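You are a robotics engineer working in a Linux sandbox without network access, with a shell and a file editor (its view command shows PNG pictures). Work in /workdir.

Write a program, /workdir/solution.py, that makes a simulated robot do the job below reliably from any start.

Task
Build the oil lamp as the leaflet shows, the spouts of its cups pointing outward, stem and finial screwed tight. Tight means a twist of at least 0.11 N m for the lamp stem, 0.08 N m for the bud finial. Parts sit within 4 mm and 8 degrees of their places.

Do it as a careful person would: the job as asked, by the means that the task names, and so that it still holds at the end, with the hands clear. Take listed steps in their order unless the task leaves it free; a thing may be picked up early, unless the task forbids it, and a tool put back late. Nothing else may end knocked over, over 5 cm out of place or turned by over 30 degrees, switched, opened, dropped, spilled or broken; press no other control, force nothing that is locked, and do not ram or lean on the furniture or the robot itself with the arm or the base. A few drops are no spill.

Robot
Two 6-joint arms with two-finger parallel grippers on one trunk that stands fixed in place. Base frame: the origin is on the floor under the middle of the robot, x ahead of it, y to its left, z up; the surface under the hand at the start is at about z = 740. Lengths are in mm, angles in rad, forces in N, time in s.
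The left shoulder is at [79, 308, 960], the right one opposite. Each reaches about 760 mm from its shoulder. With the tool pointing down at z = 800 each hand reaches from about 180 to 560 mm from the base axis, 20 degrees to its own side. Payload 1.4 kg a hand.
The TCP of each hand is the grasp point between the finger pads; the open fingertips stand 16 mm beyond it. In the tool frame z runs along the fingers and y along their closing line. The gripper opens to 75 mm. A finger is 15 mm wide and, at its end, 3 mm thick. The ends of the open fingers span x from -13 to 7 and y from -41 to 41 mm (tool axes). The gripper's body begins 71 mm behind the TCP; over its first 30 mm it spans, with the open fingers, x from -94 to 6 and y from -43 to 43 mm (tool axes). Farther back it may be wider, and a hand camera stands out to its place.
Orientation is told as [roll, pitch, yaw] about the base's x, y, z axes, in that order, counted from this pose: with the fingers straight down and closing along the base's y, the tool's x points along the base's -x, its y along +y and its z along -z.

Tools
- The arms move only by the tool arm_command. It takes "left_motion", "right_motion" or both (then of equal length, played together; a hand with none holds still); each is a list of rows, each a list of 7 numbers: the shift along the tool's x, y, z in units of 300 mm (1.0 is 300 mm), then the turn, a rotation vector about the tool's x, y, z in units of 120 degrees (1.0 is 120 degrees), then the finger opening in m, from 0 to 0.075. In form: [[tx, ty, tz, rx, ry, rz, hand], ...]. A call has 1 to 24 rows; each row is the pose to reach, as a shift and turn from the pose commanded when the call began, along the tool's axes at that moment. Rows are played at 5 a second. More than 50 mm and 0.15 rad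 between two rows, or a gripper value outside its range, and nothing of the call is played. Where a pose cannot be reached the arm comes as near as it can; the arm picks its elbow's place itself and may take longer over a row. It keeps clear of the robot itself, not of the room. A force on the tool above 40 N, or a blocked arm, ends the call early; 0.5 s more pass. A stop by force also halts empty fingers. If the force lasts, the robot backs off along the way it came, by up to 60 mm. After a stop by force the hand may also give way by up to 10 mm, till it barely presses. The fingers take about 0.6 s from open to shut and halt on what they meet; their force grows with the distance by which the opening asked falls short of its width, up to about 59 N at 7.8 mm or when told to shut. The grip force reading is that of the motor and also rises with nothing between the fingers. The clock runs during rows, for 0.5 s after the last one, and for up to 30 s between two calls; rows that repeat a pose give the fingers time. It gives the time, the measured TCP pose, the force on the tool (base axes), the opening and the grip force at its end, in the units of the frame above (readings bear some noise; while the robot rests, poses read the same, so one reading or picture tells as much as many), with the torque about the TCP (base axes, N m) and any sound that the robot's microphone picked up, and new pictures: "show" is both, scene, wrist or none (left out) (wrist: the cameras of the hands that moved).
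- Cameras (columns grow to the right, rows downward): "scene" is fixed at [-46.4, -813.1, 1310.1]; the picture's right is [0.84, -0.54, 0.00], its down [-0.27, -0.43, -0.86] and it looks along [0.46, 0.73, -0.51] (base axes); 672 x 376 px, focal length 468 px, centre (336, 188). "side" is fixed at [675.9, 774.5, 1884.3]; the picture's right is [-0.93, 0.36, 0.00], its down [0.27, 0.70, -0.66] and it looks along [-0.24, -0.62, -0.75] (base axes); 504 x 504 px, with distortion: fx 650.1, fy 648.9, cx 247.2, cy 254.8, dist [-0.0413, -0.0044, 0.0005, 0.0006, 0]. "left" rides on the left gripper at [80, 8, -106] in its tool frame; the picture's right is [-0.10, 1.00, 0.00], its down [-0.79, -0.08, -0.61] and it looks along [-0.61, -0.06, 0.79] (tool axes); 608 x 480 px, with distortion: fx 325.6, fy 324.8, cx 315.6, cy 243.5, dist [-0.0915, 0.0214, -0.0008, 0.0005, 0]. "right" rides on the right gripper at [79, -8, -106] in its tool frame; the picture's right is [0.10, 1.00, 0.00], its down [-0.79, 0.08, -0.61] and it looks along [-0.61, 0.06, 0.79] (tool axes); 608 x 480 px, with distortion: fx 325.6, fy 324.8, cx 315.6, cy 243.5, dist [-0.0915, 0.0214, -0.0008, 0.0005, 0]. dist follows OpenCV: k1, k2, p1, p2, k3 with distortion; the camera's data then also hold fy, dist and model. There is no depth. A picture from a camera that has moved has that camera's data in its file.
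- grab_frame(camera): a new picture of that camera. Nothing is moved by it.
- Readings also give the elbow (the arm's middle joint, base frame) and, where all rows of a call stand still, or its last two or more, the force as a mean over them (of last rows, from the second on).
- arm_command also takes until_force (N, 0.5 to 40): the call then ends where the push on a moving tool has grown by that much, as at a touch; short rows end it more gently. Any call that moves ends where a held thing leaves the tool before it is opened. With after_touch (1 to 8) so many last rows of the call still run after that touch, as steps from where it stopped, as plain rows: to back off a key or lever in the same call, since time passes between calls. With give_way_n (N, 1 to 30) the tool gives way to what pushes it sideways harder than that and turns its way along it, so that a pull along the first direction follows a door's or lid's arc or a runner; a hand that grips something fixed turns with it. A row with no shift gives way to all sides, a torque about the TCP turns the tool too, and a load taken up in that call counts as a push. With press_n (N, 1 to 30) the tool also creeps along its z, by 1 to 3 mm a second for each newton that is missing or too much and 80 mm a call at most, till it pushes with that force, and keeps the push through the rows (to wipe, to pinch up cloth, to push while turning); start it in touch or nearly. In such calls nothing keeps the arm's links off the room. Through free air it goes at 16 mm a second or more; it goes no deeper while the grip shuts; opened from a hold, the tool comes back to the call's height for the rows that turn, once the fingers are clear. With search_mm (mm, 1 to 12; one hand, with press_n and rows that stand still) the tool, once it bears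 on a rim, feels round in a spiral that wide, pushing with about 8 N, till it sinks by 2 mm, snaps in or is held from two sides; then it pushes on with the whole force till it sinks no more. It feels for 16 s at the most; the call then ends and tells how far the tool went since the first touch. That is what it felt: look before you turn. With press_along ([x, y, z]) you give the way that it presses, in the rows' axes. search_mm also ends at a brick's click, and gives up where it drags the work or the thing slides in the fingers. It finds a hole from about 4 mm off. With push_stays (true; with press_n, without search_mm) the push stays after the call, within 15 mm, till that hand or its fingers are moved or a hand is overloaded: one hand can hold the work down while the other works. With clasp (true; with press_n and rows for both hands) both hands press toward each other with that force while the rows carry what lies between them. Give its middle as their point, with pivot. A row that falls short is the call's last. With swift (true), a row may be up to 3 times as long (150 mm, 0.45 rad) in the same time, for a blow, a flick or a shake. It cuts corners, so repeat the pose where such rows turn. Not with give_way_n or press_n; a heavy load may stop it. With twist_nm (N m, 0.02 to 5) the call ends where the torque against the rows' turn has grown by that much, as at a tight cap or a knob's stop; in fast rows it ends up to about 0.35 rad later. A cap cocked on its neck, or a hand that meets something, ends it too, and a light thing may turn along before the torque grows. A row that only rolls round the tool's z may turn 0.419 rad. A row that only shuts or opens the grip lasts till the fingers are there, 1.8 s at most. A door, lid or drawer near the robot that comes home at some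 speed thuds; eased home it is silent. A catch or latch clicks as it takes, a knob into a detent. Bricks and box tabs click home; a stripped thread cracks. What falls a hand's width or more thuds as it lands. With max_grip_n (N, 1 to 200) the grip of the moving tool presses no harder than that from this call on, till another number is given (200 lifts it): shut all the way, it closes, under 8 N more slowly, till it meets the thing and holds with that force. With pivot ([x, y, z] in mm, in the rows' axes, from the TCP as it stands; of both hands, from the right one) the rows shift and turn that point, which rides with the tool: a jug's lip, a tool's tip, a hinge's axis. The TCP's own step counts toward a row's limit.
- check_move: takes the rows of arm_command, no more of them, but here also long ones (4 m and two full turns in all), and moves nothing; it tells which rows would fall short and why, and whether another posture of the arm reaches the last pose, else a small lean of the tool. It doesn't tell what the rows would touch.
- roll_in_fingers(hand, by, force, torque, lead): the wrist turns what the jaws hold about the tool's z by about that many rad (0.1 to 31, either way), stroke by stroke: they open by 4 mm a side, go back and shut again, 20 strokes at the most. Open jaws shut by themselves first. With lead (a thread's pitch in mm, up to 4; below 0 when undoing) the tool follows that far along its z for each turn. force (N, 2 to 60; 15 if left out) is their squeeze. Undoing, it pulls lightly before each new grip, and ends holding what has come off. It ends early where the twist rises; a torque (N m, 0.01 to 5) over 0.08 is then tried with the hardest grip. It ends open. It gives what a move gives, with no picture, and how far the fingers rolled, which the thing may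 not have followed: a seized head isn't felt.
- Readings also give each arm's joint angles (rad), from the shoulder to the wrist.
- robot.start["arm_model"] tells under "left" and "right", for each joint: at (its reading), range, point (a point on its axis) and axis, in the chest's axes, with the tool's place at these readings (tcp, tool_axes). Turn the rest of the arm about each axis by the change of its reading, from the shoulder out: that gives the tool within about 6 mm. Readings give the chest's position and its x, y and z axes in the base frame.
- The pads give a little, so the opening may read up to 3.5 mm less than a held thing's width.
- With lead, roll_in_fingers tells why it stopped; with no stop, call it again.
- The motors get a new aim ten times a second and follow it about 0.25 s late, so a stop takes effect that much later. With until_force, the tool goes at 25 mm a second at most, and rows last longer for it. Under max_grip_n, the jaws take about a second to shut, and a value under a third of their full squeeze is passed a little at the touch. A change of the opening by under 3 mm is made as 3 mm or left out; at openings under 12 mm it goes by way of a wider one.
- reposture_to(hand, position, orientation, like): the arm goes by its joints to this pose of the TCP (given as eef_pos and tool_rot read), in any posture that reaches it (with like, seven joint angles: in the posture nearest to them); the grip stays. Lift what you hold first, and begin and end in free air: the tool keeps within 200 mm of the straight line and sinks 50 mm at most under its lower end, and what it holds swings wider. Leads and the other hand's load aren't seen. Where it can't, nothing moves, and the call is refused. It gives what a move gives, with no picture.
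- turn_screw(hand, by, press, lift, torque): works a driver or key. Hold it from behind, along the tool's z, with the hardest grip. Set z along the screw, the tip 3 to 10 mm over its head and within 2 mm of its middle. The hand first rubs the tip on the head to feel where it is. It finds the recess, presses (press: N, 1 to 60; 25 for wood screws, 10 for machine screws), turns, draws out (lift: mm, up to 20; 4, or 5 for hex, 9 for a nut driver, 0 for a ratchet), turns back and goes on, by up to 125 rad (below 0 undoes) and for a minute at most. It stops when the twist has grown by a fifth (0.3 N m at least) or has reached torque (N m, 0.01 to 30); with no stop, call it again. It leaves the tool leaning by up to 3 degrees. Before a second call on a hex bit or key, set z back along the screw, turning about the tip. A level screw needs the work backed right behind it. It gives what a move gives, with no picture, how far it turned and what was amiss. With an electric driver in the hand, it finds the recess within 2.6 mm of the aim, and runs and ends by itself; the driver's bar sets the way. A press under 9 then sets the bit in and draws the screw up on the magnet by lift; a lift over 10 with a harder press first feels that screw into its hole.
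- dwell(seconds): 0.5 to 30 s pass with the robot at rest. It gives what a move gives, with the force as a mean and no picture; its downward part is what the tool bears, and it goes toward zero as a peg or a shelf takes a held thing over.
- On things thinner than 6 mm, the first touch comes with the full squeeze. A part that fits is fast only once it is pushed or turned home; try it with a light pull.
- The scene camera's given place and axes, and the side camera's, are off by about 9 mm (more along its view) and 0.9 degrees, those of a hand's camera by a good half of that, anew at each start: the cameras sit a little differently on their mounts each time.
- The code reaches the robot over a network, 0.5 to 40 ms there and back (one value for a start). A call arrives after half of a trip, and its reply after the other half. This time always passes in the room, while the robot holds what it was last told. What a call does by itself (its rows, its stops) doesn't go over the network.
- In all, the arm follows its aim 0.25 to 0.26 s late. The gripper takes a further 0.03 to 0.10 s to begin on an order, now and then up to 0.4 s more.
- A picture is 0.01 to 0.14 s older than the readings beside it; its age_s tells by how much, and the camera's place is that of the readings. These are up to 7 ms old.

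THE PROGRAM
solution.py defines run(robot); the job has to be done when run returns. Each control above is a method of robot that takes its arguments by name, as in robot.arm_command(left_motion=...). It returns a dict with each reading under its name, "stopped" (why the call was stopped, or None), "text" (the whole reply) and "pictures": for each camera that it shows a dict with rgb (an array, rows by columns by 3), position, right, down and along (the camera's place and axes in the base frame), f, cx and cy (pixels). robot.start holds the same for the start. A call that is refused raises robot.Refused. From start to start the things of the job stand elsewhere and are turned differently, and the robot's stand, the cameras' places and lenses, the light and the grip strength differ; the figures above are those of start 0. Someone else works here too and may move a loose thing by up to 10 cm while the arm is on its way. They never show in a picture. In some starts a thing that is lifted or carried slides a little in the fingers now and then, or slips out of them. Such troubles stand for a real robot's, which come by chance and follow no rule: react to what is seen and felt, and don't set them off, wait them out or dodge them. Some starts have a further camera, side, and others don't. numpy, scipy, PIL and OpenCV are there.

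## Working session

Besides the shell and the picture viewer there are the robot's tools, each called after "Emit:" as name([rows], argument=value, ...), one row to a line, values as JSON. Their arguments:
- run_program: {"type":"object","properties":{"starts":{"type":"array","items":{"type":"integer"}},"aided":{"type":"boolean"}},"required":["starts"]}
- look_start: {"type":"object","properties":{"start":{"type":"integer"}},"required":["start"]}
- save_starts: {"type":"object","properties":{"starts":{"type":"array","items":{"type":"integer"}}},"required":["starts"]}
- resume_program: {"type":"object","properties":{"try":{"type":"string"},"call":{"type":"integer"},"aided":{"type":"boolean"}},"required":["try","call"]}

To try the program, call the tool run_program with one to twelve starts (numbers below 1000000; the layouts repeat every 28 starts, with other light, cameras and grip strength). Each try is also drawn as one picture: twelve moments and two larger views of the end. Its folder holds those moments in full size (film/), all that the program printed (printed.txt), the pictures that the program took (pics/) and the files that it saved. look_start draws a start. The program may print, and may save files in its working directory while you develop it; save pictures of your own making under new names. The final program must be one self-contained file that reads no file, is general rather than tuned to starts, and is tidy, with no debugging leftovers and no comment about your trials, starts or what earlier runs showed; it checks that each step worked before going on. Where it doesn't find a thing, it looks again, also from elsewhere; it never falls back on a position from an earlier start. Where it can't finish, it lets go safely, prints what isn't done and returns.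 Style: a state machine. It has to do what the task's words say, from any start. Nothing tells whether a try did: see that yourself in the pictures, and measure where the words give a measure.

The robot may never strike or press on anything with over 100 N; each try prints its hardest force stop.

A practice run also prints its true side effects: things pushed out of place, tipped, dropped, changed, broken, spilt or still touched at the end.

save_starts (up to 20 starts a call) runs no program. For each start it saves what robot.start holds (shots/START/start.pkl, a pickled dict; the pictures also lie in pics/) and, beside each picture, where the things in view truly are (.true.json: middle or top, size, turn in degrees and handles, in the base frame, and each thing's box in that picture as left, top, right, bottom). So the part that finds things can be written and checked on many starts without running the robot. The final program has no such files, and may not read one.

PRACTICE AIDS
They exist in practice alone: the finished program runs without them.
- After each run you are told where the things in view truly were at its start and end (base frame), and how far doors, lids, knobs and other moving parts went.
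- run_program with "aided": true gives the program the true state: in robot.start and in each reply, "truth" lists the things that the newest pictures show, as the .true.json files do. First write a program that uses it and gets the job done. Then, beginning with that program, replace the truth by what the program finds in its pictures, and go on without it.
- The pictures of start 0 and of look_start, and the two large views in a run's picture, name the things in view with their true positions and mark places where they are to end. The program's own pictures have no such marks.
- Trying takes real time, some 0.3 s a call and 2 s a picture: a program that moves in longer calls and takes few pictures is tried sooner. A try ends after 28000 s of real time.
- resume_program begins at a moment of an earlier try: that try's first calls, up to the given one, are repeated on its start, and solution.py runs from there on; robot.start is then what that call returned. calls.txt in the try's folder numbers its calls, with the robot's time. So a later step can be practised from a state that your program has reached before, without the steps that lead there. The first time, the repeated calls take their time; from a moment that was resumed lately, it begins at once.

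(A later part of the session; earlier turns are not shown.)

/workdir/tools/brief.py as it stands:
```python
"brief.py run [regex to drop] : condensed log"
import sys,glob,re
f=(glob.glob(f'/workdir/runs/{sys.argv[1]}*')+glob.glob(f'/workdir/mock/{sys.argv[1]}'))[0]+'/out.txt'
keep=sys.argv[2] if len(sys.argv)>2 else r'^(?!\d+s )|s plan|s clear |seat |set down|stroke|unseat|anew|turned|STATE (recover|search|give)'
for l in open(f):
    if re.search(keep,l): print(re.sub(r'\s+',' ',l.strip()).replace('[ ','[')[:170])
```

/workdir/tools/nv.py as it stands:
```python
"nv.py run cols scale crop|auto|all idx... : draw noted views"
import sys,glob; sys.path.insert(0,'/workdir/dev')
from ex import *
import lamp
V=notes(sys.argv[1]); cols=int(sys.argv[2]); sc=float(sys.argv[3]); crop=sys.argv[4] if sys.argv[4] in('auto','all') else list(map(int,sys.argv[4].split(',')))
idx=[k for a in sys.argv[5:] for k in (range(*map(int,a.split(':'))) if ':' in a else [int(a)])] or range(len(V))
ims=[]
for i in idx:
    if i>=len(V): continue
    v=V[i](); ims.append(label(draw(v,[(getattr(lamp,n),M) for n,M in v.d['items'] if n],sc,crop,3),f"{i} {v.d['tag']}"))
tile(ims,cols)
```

```bash
cd /workdir; python tools/brief.py 033_start27 | head -230; ls runs/033_start27 runs/033_start27/film
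```

```text
survey: left hand out of reach, approached as far as the arm can
17s STATE recover
36s clear stem [235.38 44.66 760.09] 0.45 inf 3.95
37s anew#64 stem 0.54 [235.12 42.63 760.46] 93.13
39s set down stem left [493.19 368.46 762.58] 92.70 1.70 1.50 57
41s clear finial [415.91 -37.34 760.01] 0.00 inf 3.50
42s anew#70 finial 0.27 [408.86 -41.71 768.22] 44.72
44s set down finial left [263.09 381.71 760. ] 90.00 1.73 1.50 64
44s anew#75 finial 0.48 [260.4 401.59 759.37] 88.89
45s stroke base left 3.00 0.00 1.00
45s turned 0.00 [-48.74 26.62 0. ] -0.90 [-35.59 18.58 1.36]
46s plan arm [399.9 386.74 776.66] left True 0.00 1.68 0.03 0.18
46s seat arm left 4 0.47 0.00 6.15
mount: the arm does not go into its seat
49s STATE recover
49s seat arm left 0 0.65 0.00 15.40
mount: the arm does not go into its seat
52s STATE recover
53s seat arm left 0 0.87 0.00 17.66
53s set down arm left [307.28 -227.9 765.65] 20.80 4.23 2.57 10
55s anew#165 arm 0.38 [340.91 -267.08 770.15] 8.42
lay_down: the arm is not where it was
55s STATE recover
56s plan arm [401.01 260.3 776.15] left True 0.00 2.05 0.03 0.18
56s seat arm left 4 0.05 0.00 5.94
mount: the arm does not go into its seat
59s STATE recover
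59s seat arm left 4 0.07 0.00 12.89
mount: the arm does not go into its seat
62s STATE recover
62s seat arm left 4 0.06 0.00 15.85
63s set down arm left [307.04 -228.36 765.66] 21.53 4.15 2.57 10
66s anew#252 arm 0.47 [941.27 -1178.6 781.32] 91.51
67s plan arm [400.63 302.49 776.31] left True 0.00 2.28 0.03 0.18
67s seat arm left 0 0.30 0.00 5.97
68s plan arm [400.58 344.78 776.44] left True 0.00 2.39 0.03 0.18
68s seat arm left 4 0.15 0.00 6.16
72s plan arm [401.11 218.18 776.1 ] left True 0.00 2.53 0.03 0.18
72s seat arm left 1 0.00 0.00 31.92
75s plan arm [941.27 -1178.6 781.32] left True 0.00 inf inf 0.18
plan: no hand can take the arm as it lies
75s STATE recover
76s STATE search
80s plan arm [340.3 -275.68 767.97] right True 0.00 3.26 0.75 0.18
pick: the fingers missed the arm
80s STATE recover
82s plan arm [338.46 -276.97 770.45] right True 0.00 3.54 1.03 0.18
pick: the fingers missed the arm
82s STATE recover
84s plan arm [336.79 -280.06 770.94] right True 0.00 3.61 1.11 0.18
pick: the fingers missed the arm
84s STATE recover
86s plan arm [334.67 -278.88 770.88] right True 0.00 3.59 1.19 0.18
87s seat arm right 2 1.15 0.00 0.95
92s plan arm [346.6 -249.41 767.03] left True 72.00 11.46 6.33 0.18
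92s stroke arm right 3.35 8.06 1.00
94s turned 78.00 [-6.39 1.75 -0. ] 67.43 [-2.26 10.53 1.33]
95s plan arm [346.6 -249.41 767.03] right True 0.00 10.42 6.33 0.18
97s anew#392 arm 0.42 [333.8 -243.24 754.8 ] 78.90
98s plan arm [333.8 -243.24 754.8 ] right False 0.00 4.71 0.02 0.18
99s set down arm right [360.36 -161.33 756.11] 78.51 2.73 2.65 12
100s plan arm [319.4 -176.85 753.58] right True 0.00 3.47 0.23 0.18
100s seat arm right 3 0.20 0.00 45.92
104s plan collar [238.96 293.65 756.09] left True 0.00 0.04 0.00 0.00
104s seat collar left 0 0.00 135.00 0.97
105s plan stem [488.72 325.11 758.55] left True 0.00 2.31 0.00 0.00
106s anew#428 stem 0.51 [488.08 328.29 759.62] 92.92
107s seat stem left 0 0.32 -180.00 48.15
109s stroke stem left 3.00 1.21 1.00
129s plan cup [497.83 86.49 762.36] left True 0.00 0.01 0.00 0.00
129s seat cup left 3 0.15 0.00 1.44
131s plan cup [244.86 -41.25 764.22] left True 0.00 0.03 0.00 0.00
131s seat cup left 4 0.28 0.00 0.41
133s plan cup [328.04 -64.88 762.92] left True 0.00 0.08 0.00 0.00
134s seat cup left 1 0.10 0.00 6.58
mount: no free way for the arm
135s STATE recover
recover: no free way for the arm
135s STATE recover
recover: no free way for the arm
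136s STATE recover
138s seat cup left 1 0.10 0.00 6.77
mount: the cup does not go into its seat
143s STATE recover
145s seat cup left 1 0.03 0.00 8.06
146s set down cup left [283.28 289.48 749. ] 0.00 0.11 0.00 56
147s plan cup [279.54 293.78 763.33] left True 0.00 0.01 0.00 0.00
147s seat cup left 0 0.30 0.00 2.04
149s plan cup [383.45 -344.05 750.01] right True 0.00 0.70 0.00 0.00
151s anew#595 cup 0.47 [382.58 -343.56 749.45] 2.16
151s seat cup right 2 0.17 0.00 0.70
153s plan cup [239.46 -229.17 763.65] right True 0.00 1.88 0.00 0.01
153s seat cup right 1 0.18 0.00 20.69
mount: the lamp is not where it was
154s STATE recover
157s seat cup right 1 0.15 0.00 20.83
mount: the lamp is not where it was
158s STATE recover
161s seat cup right 1 0.21 0.00 19.08
162s set down cup right [286.47 -119.37 749. ] 0.00 0.11 0.01 58
164s anew#646 cup 0.51 [282.5 -117.16 761.16] 0.97
164s plan cup [282.31 -117.14 761.07] left True 0.00 0.10 0.00 0.00
pick: stopped in row 7 (left hand): the held thing left the tool; the commanded pose is now the measured one
164s STATE recover
the cup has fallen
167s STATE search
169s plan cup [281.5 -118.74 764.21] left True 0.00 0.09 0.00 0.01
169s seat cup left 1 0.04 0.00 6.62
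170s plan dish [434.45 -200.84 761.32] right True 0.00 0.65 0.00 0.10
172s anew#676 dish 0.55 [431.51 -200.59 757.72] 0.80
172s seat dish right 0 0.00 120.00 21.16
176s plan finial [260.42 401.63 759.22] left True 0.00 1.55 0.01 0.21
176s seat finial left 0 0.00 -90.00 47.93
mount: the lamp is not where it was
177s STATE recover
182s seat finial left 0 0.00 -90.00 48.23
mount: the lamp is not where it was
185s STATE recover
188s seat finial left 0 0.00 -90.00 50.02
190s set down finial left [483.38 183.5 749. ] 0.00 0.35 0.21 83
191s anew#777 finial 0.49 [488.12 188.76 769.95] 1.93
191s plan finial [488.12 188.76 769.95] left True 0.00 0.19 0.00 0.19
191s seat finial left 0 0.08 -135.00 7.30
mount: the finial does not go into its seat
195s STATE recover
201s seat finial left 0 0.01 -90.00 8.07
mount: the lamp is not where it was
208s STATE recover
217s unseated#861 0.02 [-2.39 2.08 0.64][0.73 -1.38 -1.07]
recover: the cup does not sit in its place
217s STATE recover
219s seat finial left 0 inf -180.00 4.39
221s set down finial left [333.72 -76.7 749. ] 0.00 0.30 0.19 86
221s STATE search
225s plan cup [277.2 -216.28 765.28] right False 0.00 7.10 5.01 0.09
pick: the cup is not where it was
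225s STATE recover
recover: no place to look from
232s STATE recover
recover: no place to look from
240s STATE recover
recover: no place to look from
248s STATE recover
recover: no place to look from
256s STATE recover
recover: no place to look from
262s STATE give_up
Not done: 1 x cup not fitted; 1 x finial not fitted
REAL 1469.9551737308502
runs/033_start27:
calls.txt
film
film.png
moves.pkl
notes.pkl
noway.pkl
out.txt
pics
printed.txt
solution.py

runs/033_start27/film:
00_0s.png
01_56s.png
02_112s.png
03_201s.png
04_317s.png
05_489s.png
06_707s.png
07_880s.png
08_1083s.png
09_1408s.png
10_1732s.png
11_2116s.png
```

View /workdir/runs/033_start27/film.png

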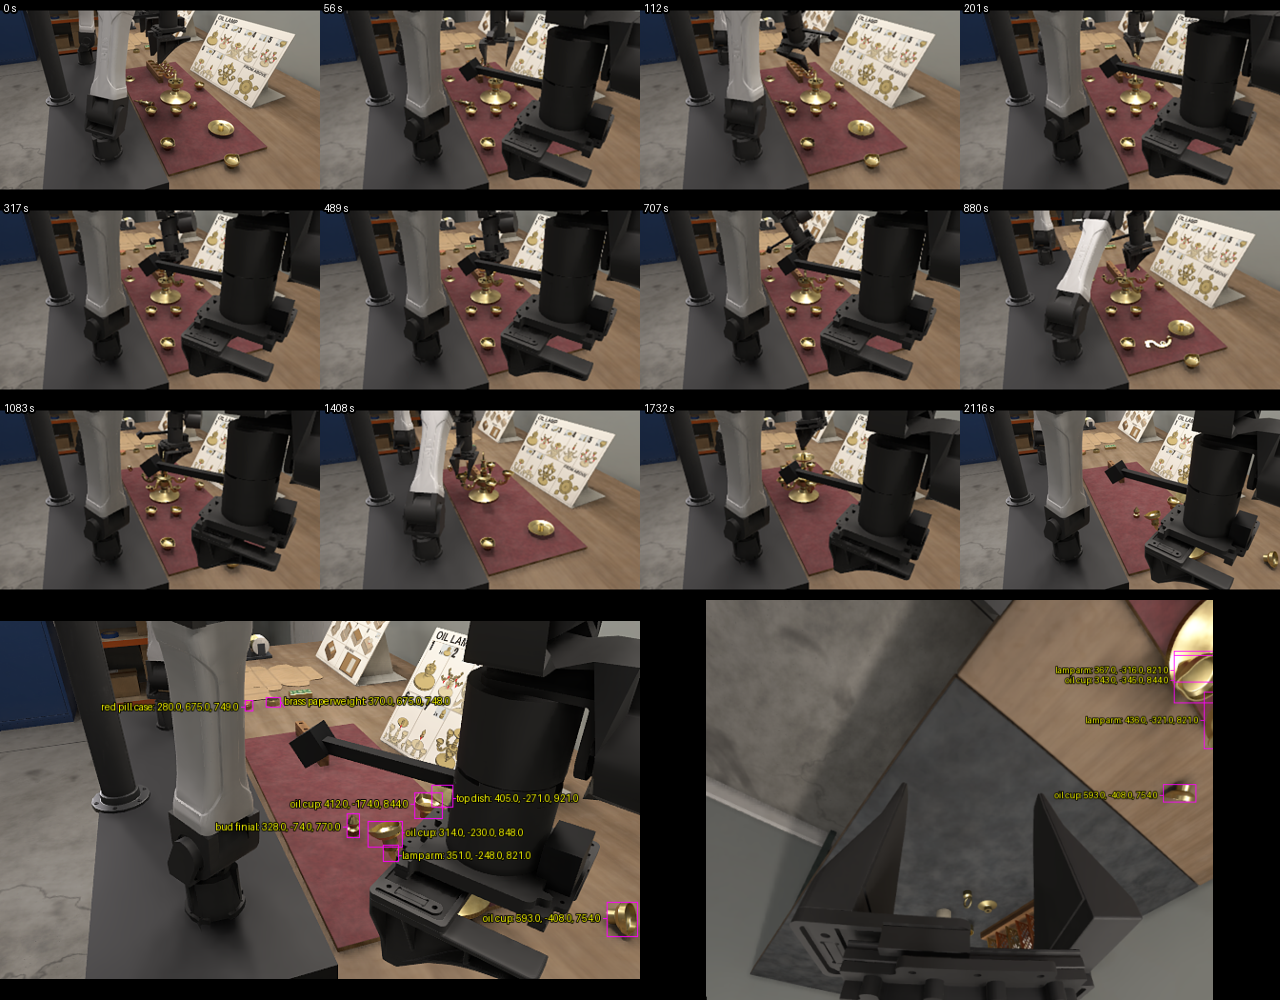

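```bash
cd /workdir; grep -n "^19[0-9]s\|^20[0-9]s" runs/033_start27/out.txt | sed 's/  */ /g' | cut -c1-170 | head -130
```

```text
1351:190s set down finial left [483.38 183.5 749. ] 0.00 0.35 0.21 83
1352:190s held#775 0.73 0.72 120 [-0.11 -0.11 0.33][0.06 0.29 0.11]
1353:190s down [-1.9 3.2 -1.72][0.81 0.6 0.13] [-2.0, -0.1, 2.3]
1354:190s examine#776 finial 0.45 [-4.04 1.44 1.29][-1.2 -0.84 0.31]
1355:191s anew#777 finial 0.49 [488.12 188.76 769.95] 1.93
1356:191s STATE choose
1357:191s STATE plan
1358:191s plan finial [488.12 188.76 769.95] left True 0.00 0.19 0.00 0.19
1359:191s STATE pick
1360:191s examine#778 finial 0.62 [-0.77 -1.77 -0.4 ][ 2.64 -1.29 -2.2 ]
1361:191s refind#779 finial 0.65 116 [-0.35 -0.1 -0.24][ 0.12 -0.08 -0.09]
1362:191s at grasp [-1.63 -2.61 -2. ][ 0.72 -0.31 -0.13] [-0.5, 0.5, 1.8]
1363:191s grip 21.10
1364:191s held#780 0.59 0.60 118 [-1.55 -0.03 0.49][ 0.16 -0.89 0.13]
1365:191s STATE mount
1366:191s seat finial left 0 0.08 -135.00 7.30
1367:191s held#781 0.65 0.65 116 [-0.07 -0.08 0.25][-0.06 0.62 -0.04]
1368:192s lamp#782 0.56 958 [-1.57 -1.8 0.49][-0.42 -0.25 -0.6 ]
1369:192s sight#783 0.57 0.62 [ 0.22 -2.57 16.98][ -0.4 -0.61 -134.82] [-0.6, -0.6, -0.5]
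1370:192s miss [-1.78 1.26] 0.00 7.75
1371:192s sight#784 0.57 0.62 [ 0.29 -0.34 17.06][ -0.24 -0.61 -134.86] [-1.5, -0.3, -1.4]
1372:192s miss [-0.57 -0.42] 0.00 8.01
1373:192s sight#785 0.57 0.61 [ 0.26 -0.27 17.03][ -0.15 -0.35 -134.84] [0.4, -0.3, -0.4]
1374:192s miss [-0.45 -0.31] 0.00 7.97
1375:192s sight#786 0.56 0.60 [-0.48 -0.21 16.96][ -0.5 -0.1 -134.86] [-0.2, 0.0, -1.2]
1376:192s miss [0.42 0.66] 0.00 8.07
1377:192s sight#787 0.57 0.60 [-0.4 -0.17 16.91][ -0.37 -0.07 -134.87] [0.2, 0.2, -0.4]
1378:192s miss [0.41 0.61] 0.00 7.94
1379:193s sight#788 0.57 0.62 [ 0.82 -0.19 17.01][ 0.01 -0.3 -134.81] [0.3, 0.4, -0.9]
1380:193s miss [-0.24 -0.8 ] 0.00 8.17
1381:193s sight#789 0.57 0.61 [ 0.1 -0.19 16.92][ -0.21 -0.15 -134.82] [0.9, 0.0, -1.0]
1382:193s miss [ 0.28 -0.31] 0.00 8.00
1383:193s sight#790 0.57 0.63 [0.48 0.24 5.74][ -0.11 -0.65 -134.85] [3.0, -2.4, 4.5]
1384:193s held#791 0.65 0.65 118 [-0.17 -0.02 0.21][-0.02 0.43 -0.01]
1385:193s lamp#792 0.55 976 [-0.44 0.74 0.12][ 0.04 0.04 -0.1 ]
1386:193s sight#793 0.56 0.63 [-0.15 -1.3 16.84][ -0.44 -0.87 -135.15] [0.2, 0.4, -0.9]
1387:193s miss [-0.52 1.3 ] 0.00 7.62
1388:193s sight#794 0.56 0.62 [ 0.07 -0.6 16.8 ][ -0.21 -0.41 -135.11] [0.2, -0.9, -0.2]
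1389:193s miss [-0.22 -0.05] 0.00 7.95
1390:194s sight#795 0.55 0.66 [0.48 0.14 5.59][ 0.13 -0.23 -135.15] [3.7, -1.9, 5.3]
1391:194s held#796 0.67 0.67 116 [ 0.04 -0.04 -0.06][ 0.09 0.09 -0.09]
1392:194s lamp#797 0.55 973 [-0.58 0.47 -0.03][ 0.08 0.11 -0.07]
1393:194s sight#798 0.56 0.62 [-0.56 -0.61 15.31][ -0.23 0.03 -134.62] [0.4, -0.3, 0.1]
1394:194s miss [0.26 0.86] 0.00 6.31
1395:194s sight#799 0.56 0.64 [-0.05 -0.64 15.27][ -0.1 -0.1 -134.61] [-0.1, 0.2, 0.1]
1396:194s miss [-0.16 0.36] 0.00 6.20
1397:194s sight#800 0.55 0.65 [0.46 0.17 5.65][ 0.07 -0.28 -134.82] [2.3, -3.3, 3.6]
1398:195s held#801 0.63 0.64 115 [0.1 0. 0.16][-0.01 -1.62 0.02]
1399:195s lamp#802 0.56 1068 [0.79 2.32 1.64][ 0.22 -0.04 -0.03]
1400:195s sight#803 0.57 0.64 [0.46 0.27 5.7 ][ 0.36 0.47 -134.97] [-1.3, 0.1, -1.8]
1401:195s miss [ 0.18 -0.34] 0.00 -3.11
1402:195s sight#804 0.56 0.65 [0.5 0.11 5.68][ 0.11 -0.29 -135.02] [3.1, -3.1, 6.4]
1404:195s STATE recover
1405:197s lamp#805 0.14 1356 [9.55 0.61 0.96][ 0.34 -0.37 7.32]
1406:198s lamp?#806 0.53 1056
1407:198s site [295.36 178.65 749. ] [295.36 178.65 749. ] 1.81 1.21
1408:200s lamp#807 0.11 1343 [-0.48 -6.5 0.6 ][ 0.02 -0.08 8.36]
1409:201s lamp?#808 0.46 1081
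1410:201s site [290.68 234.51 749. ] [290.68 234.51 749. ] 2.72 1.48
1411:201s STATE mount
1412:201s seat finial left 0 0.01 -90.00 8.07
1413:201s held#809 0.62 0.61 113 [-0.52 -0.18 0.7 ][ 0.46 -2.94 -0.19]
1414:202s lamp#810 0.51 1105 [-0.55 3.96 1.86][ 0.51 -0.24 2.25]
1415:202s sight#811 0.50 0.62 [0.09 1.01 5.91][ -0.47 0.77 -90.32] [-0.1, 1.1, -1.6]
1416:202s miss [ 0.6 -0.67] 0.00 -2.83
1417:202s sight#812 0.51 0.63 [0.09 0.98 5.89][ -0.49 0.7 -90.33] [-0.5, 0.2, 0.2]
1418:202s miss [ 0.42 -0.62] 0.00 -2.88
1419:202s sight#813 0.51 0.63 [0.05 1. 5.91][ -0.51 0.84 -90.32] [0.8, 1.0, 0.3]
1420:202s miss [ 0.56 -0.63] 0.00 -2.86
1421:202s sight#814 0.51 0.63 [0.08 1.04 5.92][ -0.45 0.82 -90.34] [0.9, 0.8, -0.3]
1422:202s miss [ 0.54 -0.67] 0.00 -2.86
1423:203s sight#815 0.50 0.62 [0.06 1.01 5.87][ -0.54 0.83 -90.31] [0.0, 1.8, 0.8]
1424:203s miss [ 0.52 -0.68] 0.00 -2.92
1425:203s sight#816 0.51 0.62 [0.13 1.05 5.91][ -0.42 0.75 -90.32] [0.1, 0.6, -0.4]
1426:203s miss [ 0.52 -0.76] 0.00 -2.88
1427:203s sight#817 0.51 0.62 [0.09 1.01 5.91][ -0.49 0.69 -90.33] [0.3, 1.5, -0.1]
1428:203s miss [ 0.53 -0.61] 0.00 -2.88
1429:203s sight#818 0.51 0.63 [0.04 1.02 5.93][ -0.49 0.79 -90.34] [0.3, 0.8, -0.5]
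1430:203s miss [ 0.56 -0.68] 0.00 -2.86
1431:203s sight#819 0.51 0.62 [0.05 1.02 5.9 ][ -0.49 0.8 -90.32] [-1.2, 0.6, -2.1]
1432:203s miss [ 0.54 -0.62] 0.00 -2.88
1433:203s sight#820 0.51 0.62 [0.08 0.99 5.86][ -0.51 0.78 -90.36] [0.5, 1.1, -0.5]
1434:203s miss [ 0.45 -0.64] 0.00 -2.93
1435:203s sight#821 0.51 0.62 [0.28 0.79 5.73][ -0.29 -0. -90.01] [3.7, 0.6, 9.1]
1436:204s held#822 0.61 0.61 113 [ 0.12 -0.01 -0.19][ 0.2 -0.61 -0.09]
1437:204s lamp#823 0.40 1109 [-3.63 4.08 4.2 ][ 0.43 0.43 -0.44]
1438:204s sight#824 0.52 0.59 [0.09 1.01 6.02][ -0.38 0.47 -89.78] [0.0, 0.8, -1.1]
1439:204s miss [ 0.27 -0.65] 0.00 -2.74
1440:204s sight#825 0.52 0.57 [0.15 1.1 6.02][ -0.17 0.55 -89.79] [0.5, 2.9, -0.9]
1441:204s miss [ 0.18 -0.72] 0.00 -2.69
1442:204s sight#826 0.53 0.60 [0.19 1.04 6.08][ -0.32 0.56 -89.76] [-1.1, 1.8, -2.5]
1443:204s miss [ 0.07 -0.9 ] 0.00 -2.84
1444:205s sight#827 0.52 0.58 [0.16 1.16 6.06][ -0.17 0.71 -89.76] [0.7, 1.7, -1.8]
1445:205s miss [ 0.16 -1.07] 0.00 -2.90
1446:205s sight#828 0.53 0.59 [0.14 1.09 6.06][ -0.33 0.68 -89.83] [-0.9, 2.1, -1.4]
1447:205s miss [ 0.37 -1.13] 0.00 -2.87
1448:205s sight#829 0.52 0.59 [0.15 1.07 5.98][ -0.26 0.75 -89.79] [-0.3, 2.3, -1.7]
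1449:205s miss [ 0.22 -1.19] 0.00 -3.02
1450:205s sight#830 0.52 0.61 [0.18 1.1 6.03][ -0.22 0.65 -89.96] [-1.2, 2.0, -2.8]
1451:205s miss [ 0.3 -0.93] 0.00 -2.94
1452:205s sight#831 0.53 0.60 [0.2 1.1 5.99][ -0.24 0.68 -90.07] [0.2, 1.6, -1.6]
1453:205s miss [ 0.41 -1.05] 0.00 -2.97
1454:205s sight#832 0.53 0.59 [0.16 1.13 6.02][ -0.29 0.78 -90.09] [-0.7, 2.6, -2.0]
1455:205s miss [ 0.26 -1. ] 0.00 -2.95
1456:205s sight#833 0.53 0.59 [0.19 1.07 5.98][ -0.24 0.68 -90.12] [-1.3, 1.1, -2.1]
1457:205s miss [ 0.28 -1.03] 0.00 -2.99
1458:206s sight#834 0.52 0.60 [0.27 0.98 5.97][ -0.09 -0.16 -90.04] [2.1, 1.2, 9.0]
1459:206s held#835 0.61 0.60 112 [-0. 0.06 -0.01][ 0.08 -0.77 -0.08]
1460:206s lamp#836 0.52 1129 [-2.19 2.34 5.31][ 0.83 0.54 -0.1 ]
1461:206s sight#837 0.52 0.59 [0.18 0.89 5.98][ -0.43 0.44 -89.58] [-2.0, 3.0, -3.6]
1462:206s miss [ 0.12 -0.84] 0.00 -2.93
1463:206s sight#838 0.52 0.59 [-0.08 1.15 5.98][ -0.44 1.29 -89.51] [-0.8, 1.6, -4.3]
1464:206s miss [ 0.49 -0.92] 0.00 -3.06
1465:206s sight#839 0.51 0.60 [-0.09 1.2 5.95][ -0.35 1.43 -89.5 ] [-1.2, 3.5, -4.7]
1466:206s miss [ 0.45 -0.89] 0.00 -3.01
1467:207s sight#840 0.51 0.58 [-0.1 1.26 5.98][ -0.3 1.55 -89.48] [-2.1, 2.6, -4.0]
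1468:207s miss [ 0.42 -0.92] 0.00 -2.95
1469:207s sight#841 0.52 0.59 [-0.13 1.4 6.03][ -0.13 1.72 -89.51] [0.9, 1.3, -2.1]
1470:207s miss [ 0.55 -1.04] 0.00 -2.92
1471:207s sight#842 0.51 0.59 [-0.08 1.2 6.14][ -0.24 1.23 -89.43] [-0.5, 2.0, -2.2]
1472:207s miss [ 0.45 -0.92] 0.00 -2.85
1473:207s sight#843 0.52 0.59 [-0.11 1.28 5.97][ -0.18 1.57 -89.46] [-1.9, 1.5, -2.2]
1474:207s miss [ 0.48 -0.99] 0.00 -3.01
1475:207s sight#844 0.53 0.58 [-0.14 1.3 6.02][ -0.26 1.66 -89.45] [-0.4, 0.2, -2.1]
1476:207s miss [ 0.53 -0.99] 0.00 -2.97
1477:207s sight#845 0.52 0.57 [-0.12 1.26 6.07][ -0.27 1.46 -89.46] [-0.3, 1.3, -2.1]
1478:207s miss [ 0.49 -0.99] 0.00 -2.92
1479:207s sight#846 0.51 0.57 [-0.16 1.28 5.99][ -0.29 1.59 -89.46] [0.7, 1.1, -1.4]
1480:207s miss [ 0.56 -0.89] 0.00 -2.95
1481:208s sight#847 0.52 0.60 [0.35 0.85 6.1 ][ -0.15 -0.91 -89.78] [4.1, 2.0, 5.0]
```

```bash
cd /workdir; grep -n "" runs/033_start27/out.txt | sed 's/  */ /g' | cut -c1-170 | sed -n '/45s turned/,/50s /p' | head -90
```

```text
119:45s turned 0.00 [-48.74 26.62 0. ] -0.90 [-35.59 18.58 1.36]
120:45s STATE choose
121:45s STATE plan
122:46s plan arm [399.9 386.74 776.66] left True 0.00 1.68 0.03 0.18
123:46s STATE pick
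124:46s examine#78 arm 0.53 [-0.98 -1.28 -0.05][-0.5 -0.23 0.33]
125:46s refind#79 arm 0.51 255 [-0.65 0.32 -0.02][ 0.37 -0.65 -0.13]
126:46s at grasp [0.05 0.44 0.12][-0.03 -0.11 -0.2 ] [-0.4, 0.7, 1.7]
127:46s grip 7.40
128:46s held#80 0.50 0.51 136 [-0.53 -0.02 0.11][ 0.35 1.06 -0.15]
129:46s STATE mount
130:46s seat arm left 4 0.47 0.00 6.15
131:46s held#81 0.60 0.60 131 [-0.6 -0.16 -0.14][-0.24 7.57 0.09]
132:46s lamp#82 0.71 465 [ 0.65 1.52 -0.73][-0.05 -0.03 0.29]
133:46s sight#83 0.67 0.54 [-1.95 0.33 23.13][ 0.36 0.78 -0. ] [-1.3, 1.2, -1.4]
134:46s miss [ 2.08 -3.74] 0.00 6.96
135:46s sight#84 0.68 0.53 [-0.28 0.42 23.19][0.11 0.46 0.1 ] [-0.7, -0.2, -0.9]
136:46s miss [ 1.41 -2.3 ] -0.10 7.09
137:46s sight#85 0.69 0.54 [ 1.45 0.61 23.27][0.05 0.11 0.07] [-1.6, 0.5, -1.1]
138:46s miss [ 1. -0.21] -0.07 7.28
139:46s sight#86 0.68 0.53 [ 1.47 0.66 23.23][0.04 0.05 0.08] [0.0, 0.1, -0.5]
140:46s miss [ 0.87 -0.12] -0.08 7.18
141:46s sight#87 0.69 0.54 [ 1.64 0.78 23.23][0.09 0.06 0.05] [2.2, -1.0, 0.5]
142:46s miss [ 0.74 -0.02] -0.05 7.14
143:47s sight#88 0.67 0.54 [ 1.02 2.18 23.28][0.71 0.19 0.08] [-0.3, 0.5, -0.3]
144:47s miss [-0.66 -1.26] -0.08 7.07
145:47s sight#89 0.66 0.53 [ 0.86 0.65 23.19][-0.07 0.22 0.01] [-1.4, 0.3, -1.8]
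146:47s miss [ 0.88 -0.66] -0.01 7.08
147:47s sight#90 0.68 0.52 [ 1.35 1.01 23.25][0.08 0.12 0.08] [-0.7, 0.5, -0.2]
148:47s miss [ 0.36 -0.33] -0.08 7.15
149:47s sight#91 0.68 0.54 [ 1.77 1.33 23.35][0.36 0.07 0.01] [0.0, 2.0, -2.0]
150:47s miss [ 0.02 -0.13] -0.01 6.79
151:47s sight#92 0.67 0.55 [-0.71 -0.31 14.7 ][-0.05 0.89 0.17] [-1.2, -1.9, 14.9]
152:47s held#93 0.55 0.54 129 [-0.63 -0.05 0.39][-0.07 0.38 0.06]
153:47s lamp#94 0.67 454 [ 0.88 -0.23 2.33][-0.11 -0.2 0.03]
154:47s sight#95 0.69 0.54 [-1.11 -0.53 26.18][ 0.5 0.18 -0. ] [-0.4, -0.2, -1.7]
155:47s miss [ 3.44 -3.11] 0.00 9.88
156:47s sight#96 0.69 0.54 [ 1.03 0.77 26.31][ 0.71 -0.32 -0.03] [-0.7, 0.1, -0.6]
157:47s miss [ 1.53 -1.28] 0.03 10.02
158:47s sight#97 0.68 0.54 [ 1.43 1.1 26.37][ 0.75 -0.39 -0.02] [0.0, -1.2, -0.4]
159:47s miss [ 1.19 -1.04] 0.02 10.20
160:47s sight#98 0.68 0.56 [ 1.97 1.42 26.39][ 0.83 -0.53 -0.04] [-0.6, 1.1, -1.9]
161:47s miss [ 0.68 -0.97] 0.05 9.95
162:47s sight#99 0.67 0.55 [ 1.99 1.44 26.39][ 0.82 -0.54 -0.05] [0.0, 0.4, -0.9]
163:47s miss [ 0.53 -0.96] 0.06 9.90
164:47s sight#100 0.69 0.55 [ 2. 1.44 26.37][ 0.87 -0.54 -0.05] [-0.9, 0.1, -0.4]
165:47s miss [ 0.5 -0.96] 0.05 9.87
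166:48s sight#101 0.68 0.56 [ 4.59 2.25 26.63][ 0.84 -1.26 -0.1 ] [0.8, -1.4, -1.3]
167:48s miss [-1.37 1.83] 0.11 10.40
168:48s sight#102 0.69 0.52 [-0.47 0.54 26.13][ 0.71 0.04 -0. ] [1.0, -0.3, -1.1]
169:48s miss [ 2.24 -2.63] 0.00 10.10
170:48s sight#103 0.68 0.54 [ 1.93 1.22 26.32][ 0.72 -0.54 -0.04] [-1.0, -0.8, -0.9]
171:48s miss [ 0.55 -0.56] 0.04 10.19
172:48s sight#104 0.67 0.53 [ 3.21 2.03 26.45][ 0.93 -0.8 -0.01] [0.1, 0.1, -0.8]
173:48s miss [-0.52 0.54] 0.02 10.06
174:48s sight#105 0.69 0.57 [-1.9 -0.7 14.36][ 0.21 0.39 -0.25] [-2.2, -0.4, 15.3]
175:48s held#106 0.55 0.54 127 [ 0.26 -0.33 -0.43][ 0.04 0.14 -0.34]
176:48s lamp#107 0.67 452 [ 0.81 -0.34 2.1 ][-0.07 -0.2 0.15]
177:48s sight#108 0.68 0.60 [-2.43 -0.27 22.91][-0.22 0.43 0.17] [-1.6, 1.2, 0.0]
178:48s miss [ 2.94 -3.67] -0.16 6.70
179:48s sight#109 0.67 0.54 [-0.76 0.41 23.02][-0.04 0.08 0.16] [-0.3, 1.0, 0.0]
180:48s miss [ 1.57 -2.25] -0.16 6.61
181:48s sight#110 0.68 0.52 [-0.72 0.3 23.03][-0.09 0.06 0.17] [0.1, 0.4, -0.8]
182:48s miss [ 1.65 -2.18] -0.17 6.67
183:48s sight#111 0.69 0.55 [-0.06 -0.78 23.04][-0.4 -0.15 0.05] [0.8, 0.3, -0.3]
184:48s miss [ 2.74 -1.07] -0.05 6.77
185:48s sight#112 0.68 0.55 [-0.62 0.71 23.01][-0.12 0.04 0.24] [-0.5, -0.1, 0.0]
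186:48s miss [ 1.31 -2.15] -0.24 6.68
187:48s sight#113 0.68 0.53 [ 1.92 1.3 23.16][ 0.06 -0.5 0.21] [-0.2, 0.5, -1.0]
188:48s miss [-0.07 0.2 ] -0.21 7.03
189:48s sight#114 0.69 0.57 [-0.4 -0.27 14.69][-0.34 0.01 0.36] [-0.8, 0.9, 15.3]
190:49s held#115 0.57 0.56 130 [-0.34 0.04 0.21][0.08 0.07 0.03]
191:49s lamp#116 0.69 453 [ 0.61 -0.27 2.08][-0.06 -0.18 -0.01]
192:49s sight#117 0.68 0.54 [ 0.58 0.73 25.16][ 0.28 -0.09 -0.11] [-0.5, 0.3, 0.0]
193:49s miss [ 1.45 -1.48] 0.11 8.84
194:49s sight#118 0.67 0.53 [ 1.73 1.45 25.29][ 0.54 -0.31 -0.2 ] [-0.9, 0.0, -0.1]
195:49s miss [ 0.45 -0.35] 0.20 9.40
196:49s sight#119 0.68 0.53 [ 1.72 1.43 25.29][ 0.56 -0.36 -0.21] [-0.3, -0.4, -0.9]
197:49s miss [ 0.41 -0.32] 0.22 9.40
198:49s sight#120 0.68 0.52 [ 1.75 1.42 25.27][ 0.51 -0.36 -0.18] [0.0, 2.1, -0.9]
199:49s miss [ 0.45 -0.38] 0.18 9.28
200:49s sight#121 0.67 0.54 [ 2.71 1.93 25.29][ 0.65 -0.56 -0.24] [0.3, -0.5, -0.2]
201:49s miss [-0.17 0.18] 0.24 8.92
202:49s sight#122 0.67 0.57 [-0.03 0.31 14.39][0.09 0.38 0.04] [0.4, 0.9, 14.6]
203:mount: the arm does not go into its seat
204:49s STATE recover
205:49s lamp#123 0.67 328 [2.38 1.67 1.62][ 0.14 -0.29 0.28]
206:49s lamp#124 0.71 355 [-1.84 -0.66 -0.78][-0.08 0.18 -0.02]
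207:49s STATE mount
208:49s seat arm left 0 0.65 0.00 15.40
```

```bash
cd /workdir; ls runs/033_start27/pics | wc -l; ls runs/033_start27/pics | sed -n '1,12p'; cat tools/truth.py; cat tmp/devsol.py; cat dev/ex.py | head -80; sed -n '1,5p' runs/033_start27/calls.txt | cut -c1-200; du -sh runs; df -h /workdir | tail -1
```

```text
1326
000_left.json
000_left.png
000_right.json
000_right.png
000_scene.json
000_scene.png
000_side.json
000_side.png
006_right.json
006_right.png
008_right.json
008_right.png
import json,glob,sys
def things(s):
    out=[]
    for c in ['scene','right','left','side']:
        try: d=json.load(open(f'/workdir/shots/{s}/pics/000_{c}.true.json'))
        except FileNotFoundError: continue
        for t in d['things']:
            if not any(o['name']==t['name'] and o['centre']==t['centre'] for o in out): out.append(t)
    return out
if __name__=='__main__':
    for s in map(int,sys.argv[1:]):
        print('--',s)
        for t in sorted(things(s),key=lambda t:t['name']):
            print('  ',t['name'],t['centre'],t['size'],t['yaw'],t['tilt'],t['foot_top_z'],{k:v for k,v in t.items() if k not in('name','centre','size','yaw','tilt','foot_top_z','box')} or '')
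import sys,traceback; sys.path.insert(0,'/workdir/dev')
from ex import *
def run(robot):
    sys.stdout=open('out.txt','w',buffering=1); t0=time.time()
    try: Builder(robot).run()
    except Exception: print(traceback.format_exc())
    print('REAL',time.time()-t0)
"helpers for aided experiments"
from dv import *
def P(p,yaw=0,tilt=0,az=None):
    az=yaw if az is None else az
    return shift(p)@turn(-tilt*DEG*toward(np.array((az+90)*DEG)))@spin(yaw*DEG)@DOWN
def tr(o,name): return [t for t in o.get('truth') or [] if name in t['name']]
def aim_at(h,target,dist,yaw,tilt,az=None):
    R=P([0,0,0],yaw,tilt,az); c=R@h.mount()
    return shift(np.array(target)-c[:3,3]-dist*unit(c[:3,2]-0.25*c[:3,1]))@R
def goto(h,M,hold=2):
    q,r=h.joints_for(M)
    if r<0.0: raise Interrupted(f'unreachable {M[:3,3]}')
    h.sync(); h.follow(q[None],hold=hold)
def finger_fit(h,v):
    b=v.blockers; v.blockers=[]
    f=fit(v,b[0][0],v.tool,freedom([4,4,6],.6*DEG,h.mount()),searches=2); v.blockers=b
    return (h,inv(v.pose)@f.pose,whitening(f.information,freedom(.3,.2*DEG))),f.score
def base_pose(p): return shift(p[0],p[1],BOARD)@spin(p[2])
def fmt(M): s=step_of(M); return f'{s[:3]} {s[3:]/DEG}'
def quick_cal(h,place,n=10):
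    S=[];F=[];places=[np.array(place,float)]; c=np.array([*place[:2],800]); az=heading(c-h.shoulder)/DEG; rng=np.random.default_rng(0); k=0
    while len(S)<n and k<300:
        k+=1; M=aim_at(h,c,rng.uniform(230,300),az+rng.uniform(-100,100),rng.uniform(-8,25),az+rng.uniform(-60,60))
        if h.joints_for(M)[1]<0.05 or M[2,3]<895: continue
        goto(h,M); v=h.look()
        if len(F)<3:
            f,sc=finger_fit(h,v); F.append(f); print('finger',sc,fmt(inv(h.given_mount)@inv(f[1])))
            places=calibrate([h],S,F,places); h.locate(v)
        g=base_pose(places[0]); w=1 if len(S)>2 else 3
        f=fit(v,BASE,g,freedom(4*w,1*DEG*w,shift(0,0,50)),searches=2); print('base',f.score,f.count,fmt(inv(g)@f.pose))
        if f.score>0.4:
            S.append((h,0,v.joints,inv(v.pose)@f.pose,whitening(f.information,freedom(.5,.15*DEG,inv(f.pose)@v.tool))))
            t=time.time(); places=calibrate([h],S,F,places)
    print('errors',h.errors[:6]/DEG,h.errors[6:9],h.errors[9:]/DEG,places,time.time()-t)
    return places[0]
def setup(robot,cal,start=27):
    now=robot.start; robot.start=pickle.load(open(f'/workdir/shots/{start}/start.pkl','rb'))
    h=Hand(robot,'left'); h.other=Hand(robot,'right'); robot.start=now; h.reply=h.other.reply=now
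    h.errors,p,_,_=pickle.load(open(cal,'rb')); h.aim=h.joints
    h.asked=h.reading('opening') if h.reading('gripper_force')<8 else 0
    return h,p
LOG=[]
def keep(v,tag,**kw):
    LOG.append(dict(tag=tag,pic=dict(rgb=v.rgb,f=v.focal[0],fy=v.focal[1],cx=v.middle[0]+.5,cy=v.middle[1]+.5,dist=v.dist,right=v.given[:3,0],down=v.given[:3,1],along=v.given[:3,2],position=v.given[:3,3]),pose=v.pose,tool=v.tool,opening=v.opening,**kw))
    pickle.dump(LOG,open('views.pkl','wb'))
def views(f):
    V=[]
    for d in pickle.load(open(f,'rb')):
        v=View(d['pic'],d['pose']); v.tool=d['tool']; v.opening=d['opening']; v.last_row=345; v.blockers=[(finger_shape(v.opening),v.tool)]; v.d=d; V.append(v)
    return V
def settle(h,M,n=4,tol=0.7):
    for i in range(n):
        e=step_of(inv(M)@h.tool); print('   settle',e[:3],e[3:]/DEG)
        if norm(e[:3])<tol and norm(e[3:])<0.012: break
        if i==n-1: break
        d=h.joints_for(M)[0]-h.joints; off=h.aim-h.joints
        lead=np.where(abs(d)>0.003,np.where(off*np.sign(d)>0.8*h.DRAG,off,np.sign(d)*h.DRAG*0.9),off-d)
        h.play((h.joints+d+lead)[None],1)
def show(o,h,tag=''): print(tag,{k:v for k,v in o.items() if k not in('text','pictures','truth') and not k.startswith(('left','right','chest'))},'tool',h.tool[:3,3],'F',o['left_contact_force'],o['left_moment'],'open',o['left_opening'],o['left_gripper_force'])
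class Rig:
    def __init__(s,h,B,shape,H,name,seat):
        s.h,s.B,s.shape,s.H,s.name,s.seat=h,B,shape,H,name,seat; s.extra=[]
    def see(s,tag=None,hs=.4):
        h=s.h; v=h.look(); o=[(sh,s.B@M) for sh,M in s.extra]
        f=fit(v,BASE,s.B,freedom(2,[.3*DEG,.3*DEG,1.5*DEG],shift(0,0,70)),[(s.shape,v.tool@s.H)]+o); s.B=f.pose
        g=fit(v,s.shape,v.tool@s.H,freedom(hs,1*DEG),[(BASE,s.B)]+o); s.H=inv(v.tool)@g.pose
        e=step_of(inv(s.B@s.seat)@g.pose)
        if tag: keep(v,tag,items=[(s.name,g.pose),('BASE',s.B)]); print(f'  {tag} sc {f.score:.2f} {g.score:.2f} rel',e[:3],e[3:]/DEG,'H',s.H[:3,3],'B',s.B[:3,3],round(heading(s.B[:3,0])/DEG,1))
        return e
    def goal(s,d,yaw=0): return s.B@s.seat@shift(d)@spin(yaw*DEG)@inv(s.H)
def tipjac(h,tip):
    q=h.joints; T0=h.tool; J=h.kinematics.jacobian(q+h.deviation(q)); w=T0[:3,:3]@J[3:]; v=T0[:3,:3]@J[:3]+np.cross(w.T,tip-T0[:3,3]).T
    return v,w
BREAK=np.array([.007,.026,.016,.0125,.011,.0125])
def align(g,tip,depth,off=(0,0),tol=.45,yaw=True,n=8,say=True):
    h=g.h; extra=np.zeros(6); last=None; log=[]
    rest=h.joints; h.play(rest[None],0)
    for i in range(n):
        g.see(); Pp=h.tool@g.H; S=g.B@g.seat; t=apply(Pp,tip); m=apply(S,np.add(tip,[*off,depth])); v,w=tipjac(h,t)
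        ya=step_of(S@inv(Pp))[5] if yaw else 0
1 0.8 s reposture_to
2 3.1 s arm_command
3 3.8 s reposture_to
4 5.5 s arm_command
5 5.5 s grab_frame
1.4G	runs
/dev/vda        252G  3.1G   79G   4% /
```

```bash
cd /workdir; cat dev/dv.py | head -60; python tools/nv.py 033_start27 2 3 200,130,410,340 80 81 91 92
```

```text
import sys,pickle,inspect,os,time,json
sys.path.insert(0,'/workdir/tools')
from lamp import *
np.set_printoptions(precision=2,suppress=True,linewidth=200)
COL=[(255,255,0),(0,255,0),(255,0,255),(255,80,0),(0,160,255)]
def draw(view,items,sc=3,crop=None,px=2):
    im=cv2.resize(view.rgb[:,:,::-1],None,fx=sc,fy=sc,interpolation=cv2.INTER_CUBIC); U=[]
    for k,(shape,M) in enumerate(items):
        uv=Contour(view,shape,M,[o for j,o in enumerate(items) if j!=k],px).pixels; U.append(uv)
        for u in (uv+0.5)*sc-0.5: im[int(round(u[1])),int(round(u[0]))]=COL[k%5]
    if isinstance(crop,str):
        u=U[0] if crop=='auto' else np.concatenate(U)
        crop=[*np.maximum(u.min(0)-12,0).astype(int),*(u.max(0)+12).astype(int)] if len(u) else None
    if crop is not None: im=im[int(crop[1]*sc):int(crop[3]*sc),int(crop[0]*sc):int(crop[2]*sc)]
    return im
def label(im,t):
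    im=im.copy(); cv2.putText(im,str(t),(3,12),0,0.42,(0,255,255)); return im
def tile(ims,cols,out='/workdir/tmp/a.png'):
    rows=[]
    for i in range(0,len(ims),cols):
        h=max(x.shape[0] for x in ims[i:i+cols]); rows.append(np.hstack([cv2.copyMakeBorder(x,0,h-x.shape[0]+2,0,2,0) for x in ims[i:i+cols]]))
    w=max(r.shape[1] for r in rows); cv2.imwrite(out,np.vstack([cv2.copyMakeBorder(r,0,0,0,w-r.shape[1],0) for r in rows]))
def slab(view,M,x0,x1,z0,z1,sc=8,face=True,y=0,gain=1.0):
    if face: M=M@spin(heading(apply(inv(M),view.pose[:3,3]))+np.pi/2)
    A,B=np.meshgrid(np.arange(x0,x1,1/sc),np.arange(z1,z0,-1/sc))
    uv=view.project(apply(M,np.stack([A,0*A+y,B],-1)))
    im=np.clip(cv2.remap(view.rgb[:,:,::-1],uv.astype(np.float32),None,cv2.INTER_CUBIC)*float(gain),0,255).astype(np.uint8)
    for x in range(int(np.ceil(x0/5))*5,int(x1),5):
        for z in range(int(np.ceil(z0/5))*5,int(z1),5):
            cv2.circle(im,(int((x-x0)*sc),int((z1-z)*sc)),1,(255,255,0) if x%10==0 and z%10==0 else (255,0,0),-1)
            if x==int(np.ceil(x0/5))*5 and z%10==0: cv2.putText(im,str(z),(0,int((z1-z)*sc)+4),0,0.4,(0,255,255))
        if x%10==0: cv2.putText(im,str(x),(int((x-x0)*sc)-8,im.shape[0]-4),0,0.4,(0,255,255))
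    return im
def refine(build,par,views,poses,fixed=(),sigs=(2,1.5,1,1,0.8,0.7,0.7),others=None,sd=2,prior=(30,30,30,.3,.3,.3),quiet=False):
    par=dict(par); names=[k for k in par if k not in fixed]; poses=list(poses); p0=np.array([par[k] for k in names],float); m=len(names)
    for sig in sigs:
        S=build(**par); dS=[build(**{**par,k:par[k]+0.01}) for k in names]
        dV=np.array([(d.points-S.points)/0.01 for d in dS]); dL=np.array([(d.lines-S.lines)/0.01 for d in dS]); rows=[]
        for i,(v,M) in enumerate(zip(views,poses)):
            c=Contour(v,S,M,others[i] if others else (),2); k,u=c.src
            seg=np.zeros((m,len(k),2,3)); seg[:,k>=0]=dV[:,S.edges[k[k>=0]]]
            if (k<0).any(): seg[:,k<0]=dL[:,-1-k[k<0]]
            dP=seg[:,:,0]*(1-u[:,None])+seg[:,:,1]*u[:,None]; J=c.jacobian()
            rows.append((np.c_[(dP*J[None,:,:3]).sum(2).T,J],*c.edges(2.5*sig+2)))
        x=np.zeros(m+6*len(views)); cur=np.array([par[k] for k in names],float)
        for it in range(5):
            A=np.diag(np.r_[np.ones(m)/sd**2,np.tile(1/np.array(prior,float)**2,len(views))]); b=np.zeros(len(x)); b[:m]=(p0-cur)/sd**2; sc=[]
            for i,(J,pos,w) in enumerate(rows):
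                ix=np.r_[:m,m+6*i:m+6*i+6]; r=J@x[ix]; d,k=nearest_edges(pos,w,r,sig)
                A[np.ix_(ix,ix)]+=(J.T*k)@J; b[ix]+=J.T@(k*d); sc.append(agreement(pos,w,r).mean())
            x=np.linalg.solve(A,b)
        for j,k in enumerate(names): par[k]=par[k]+x[j]
        poses=[M@nudge(x[m+6*i:m+6*i+6]) for i,M in enumerate(poses)]
    if not quiet: print('scores',np.array(sc)); print(', '.join(f'{k}={par[k]:.2f}' for k in par)); print('sd',np.sqrt(np.diag(np.linalg.inv(A)))[:m])
    return par,poses
def load(f):
    V=[]
    for o in pickle.load(open(f,'rb')):
        (h,p),=o['pictures'].items(); v=View(p); v.o=o; v.hand=h; V.append(v)
    return V
```

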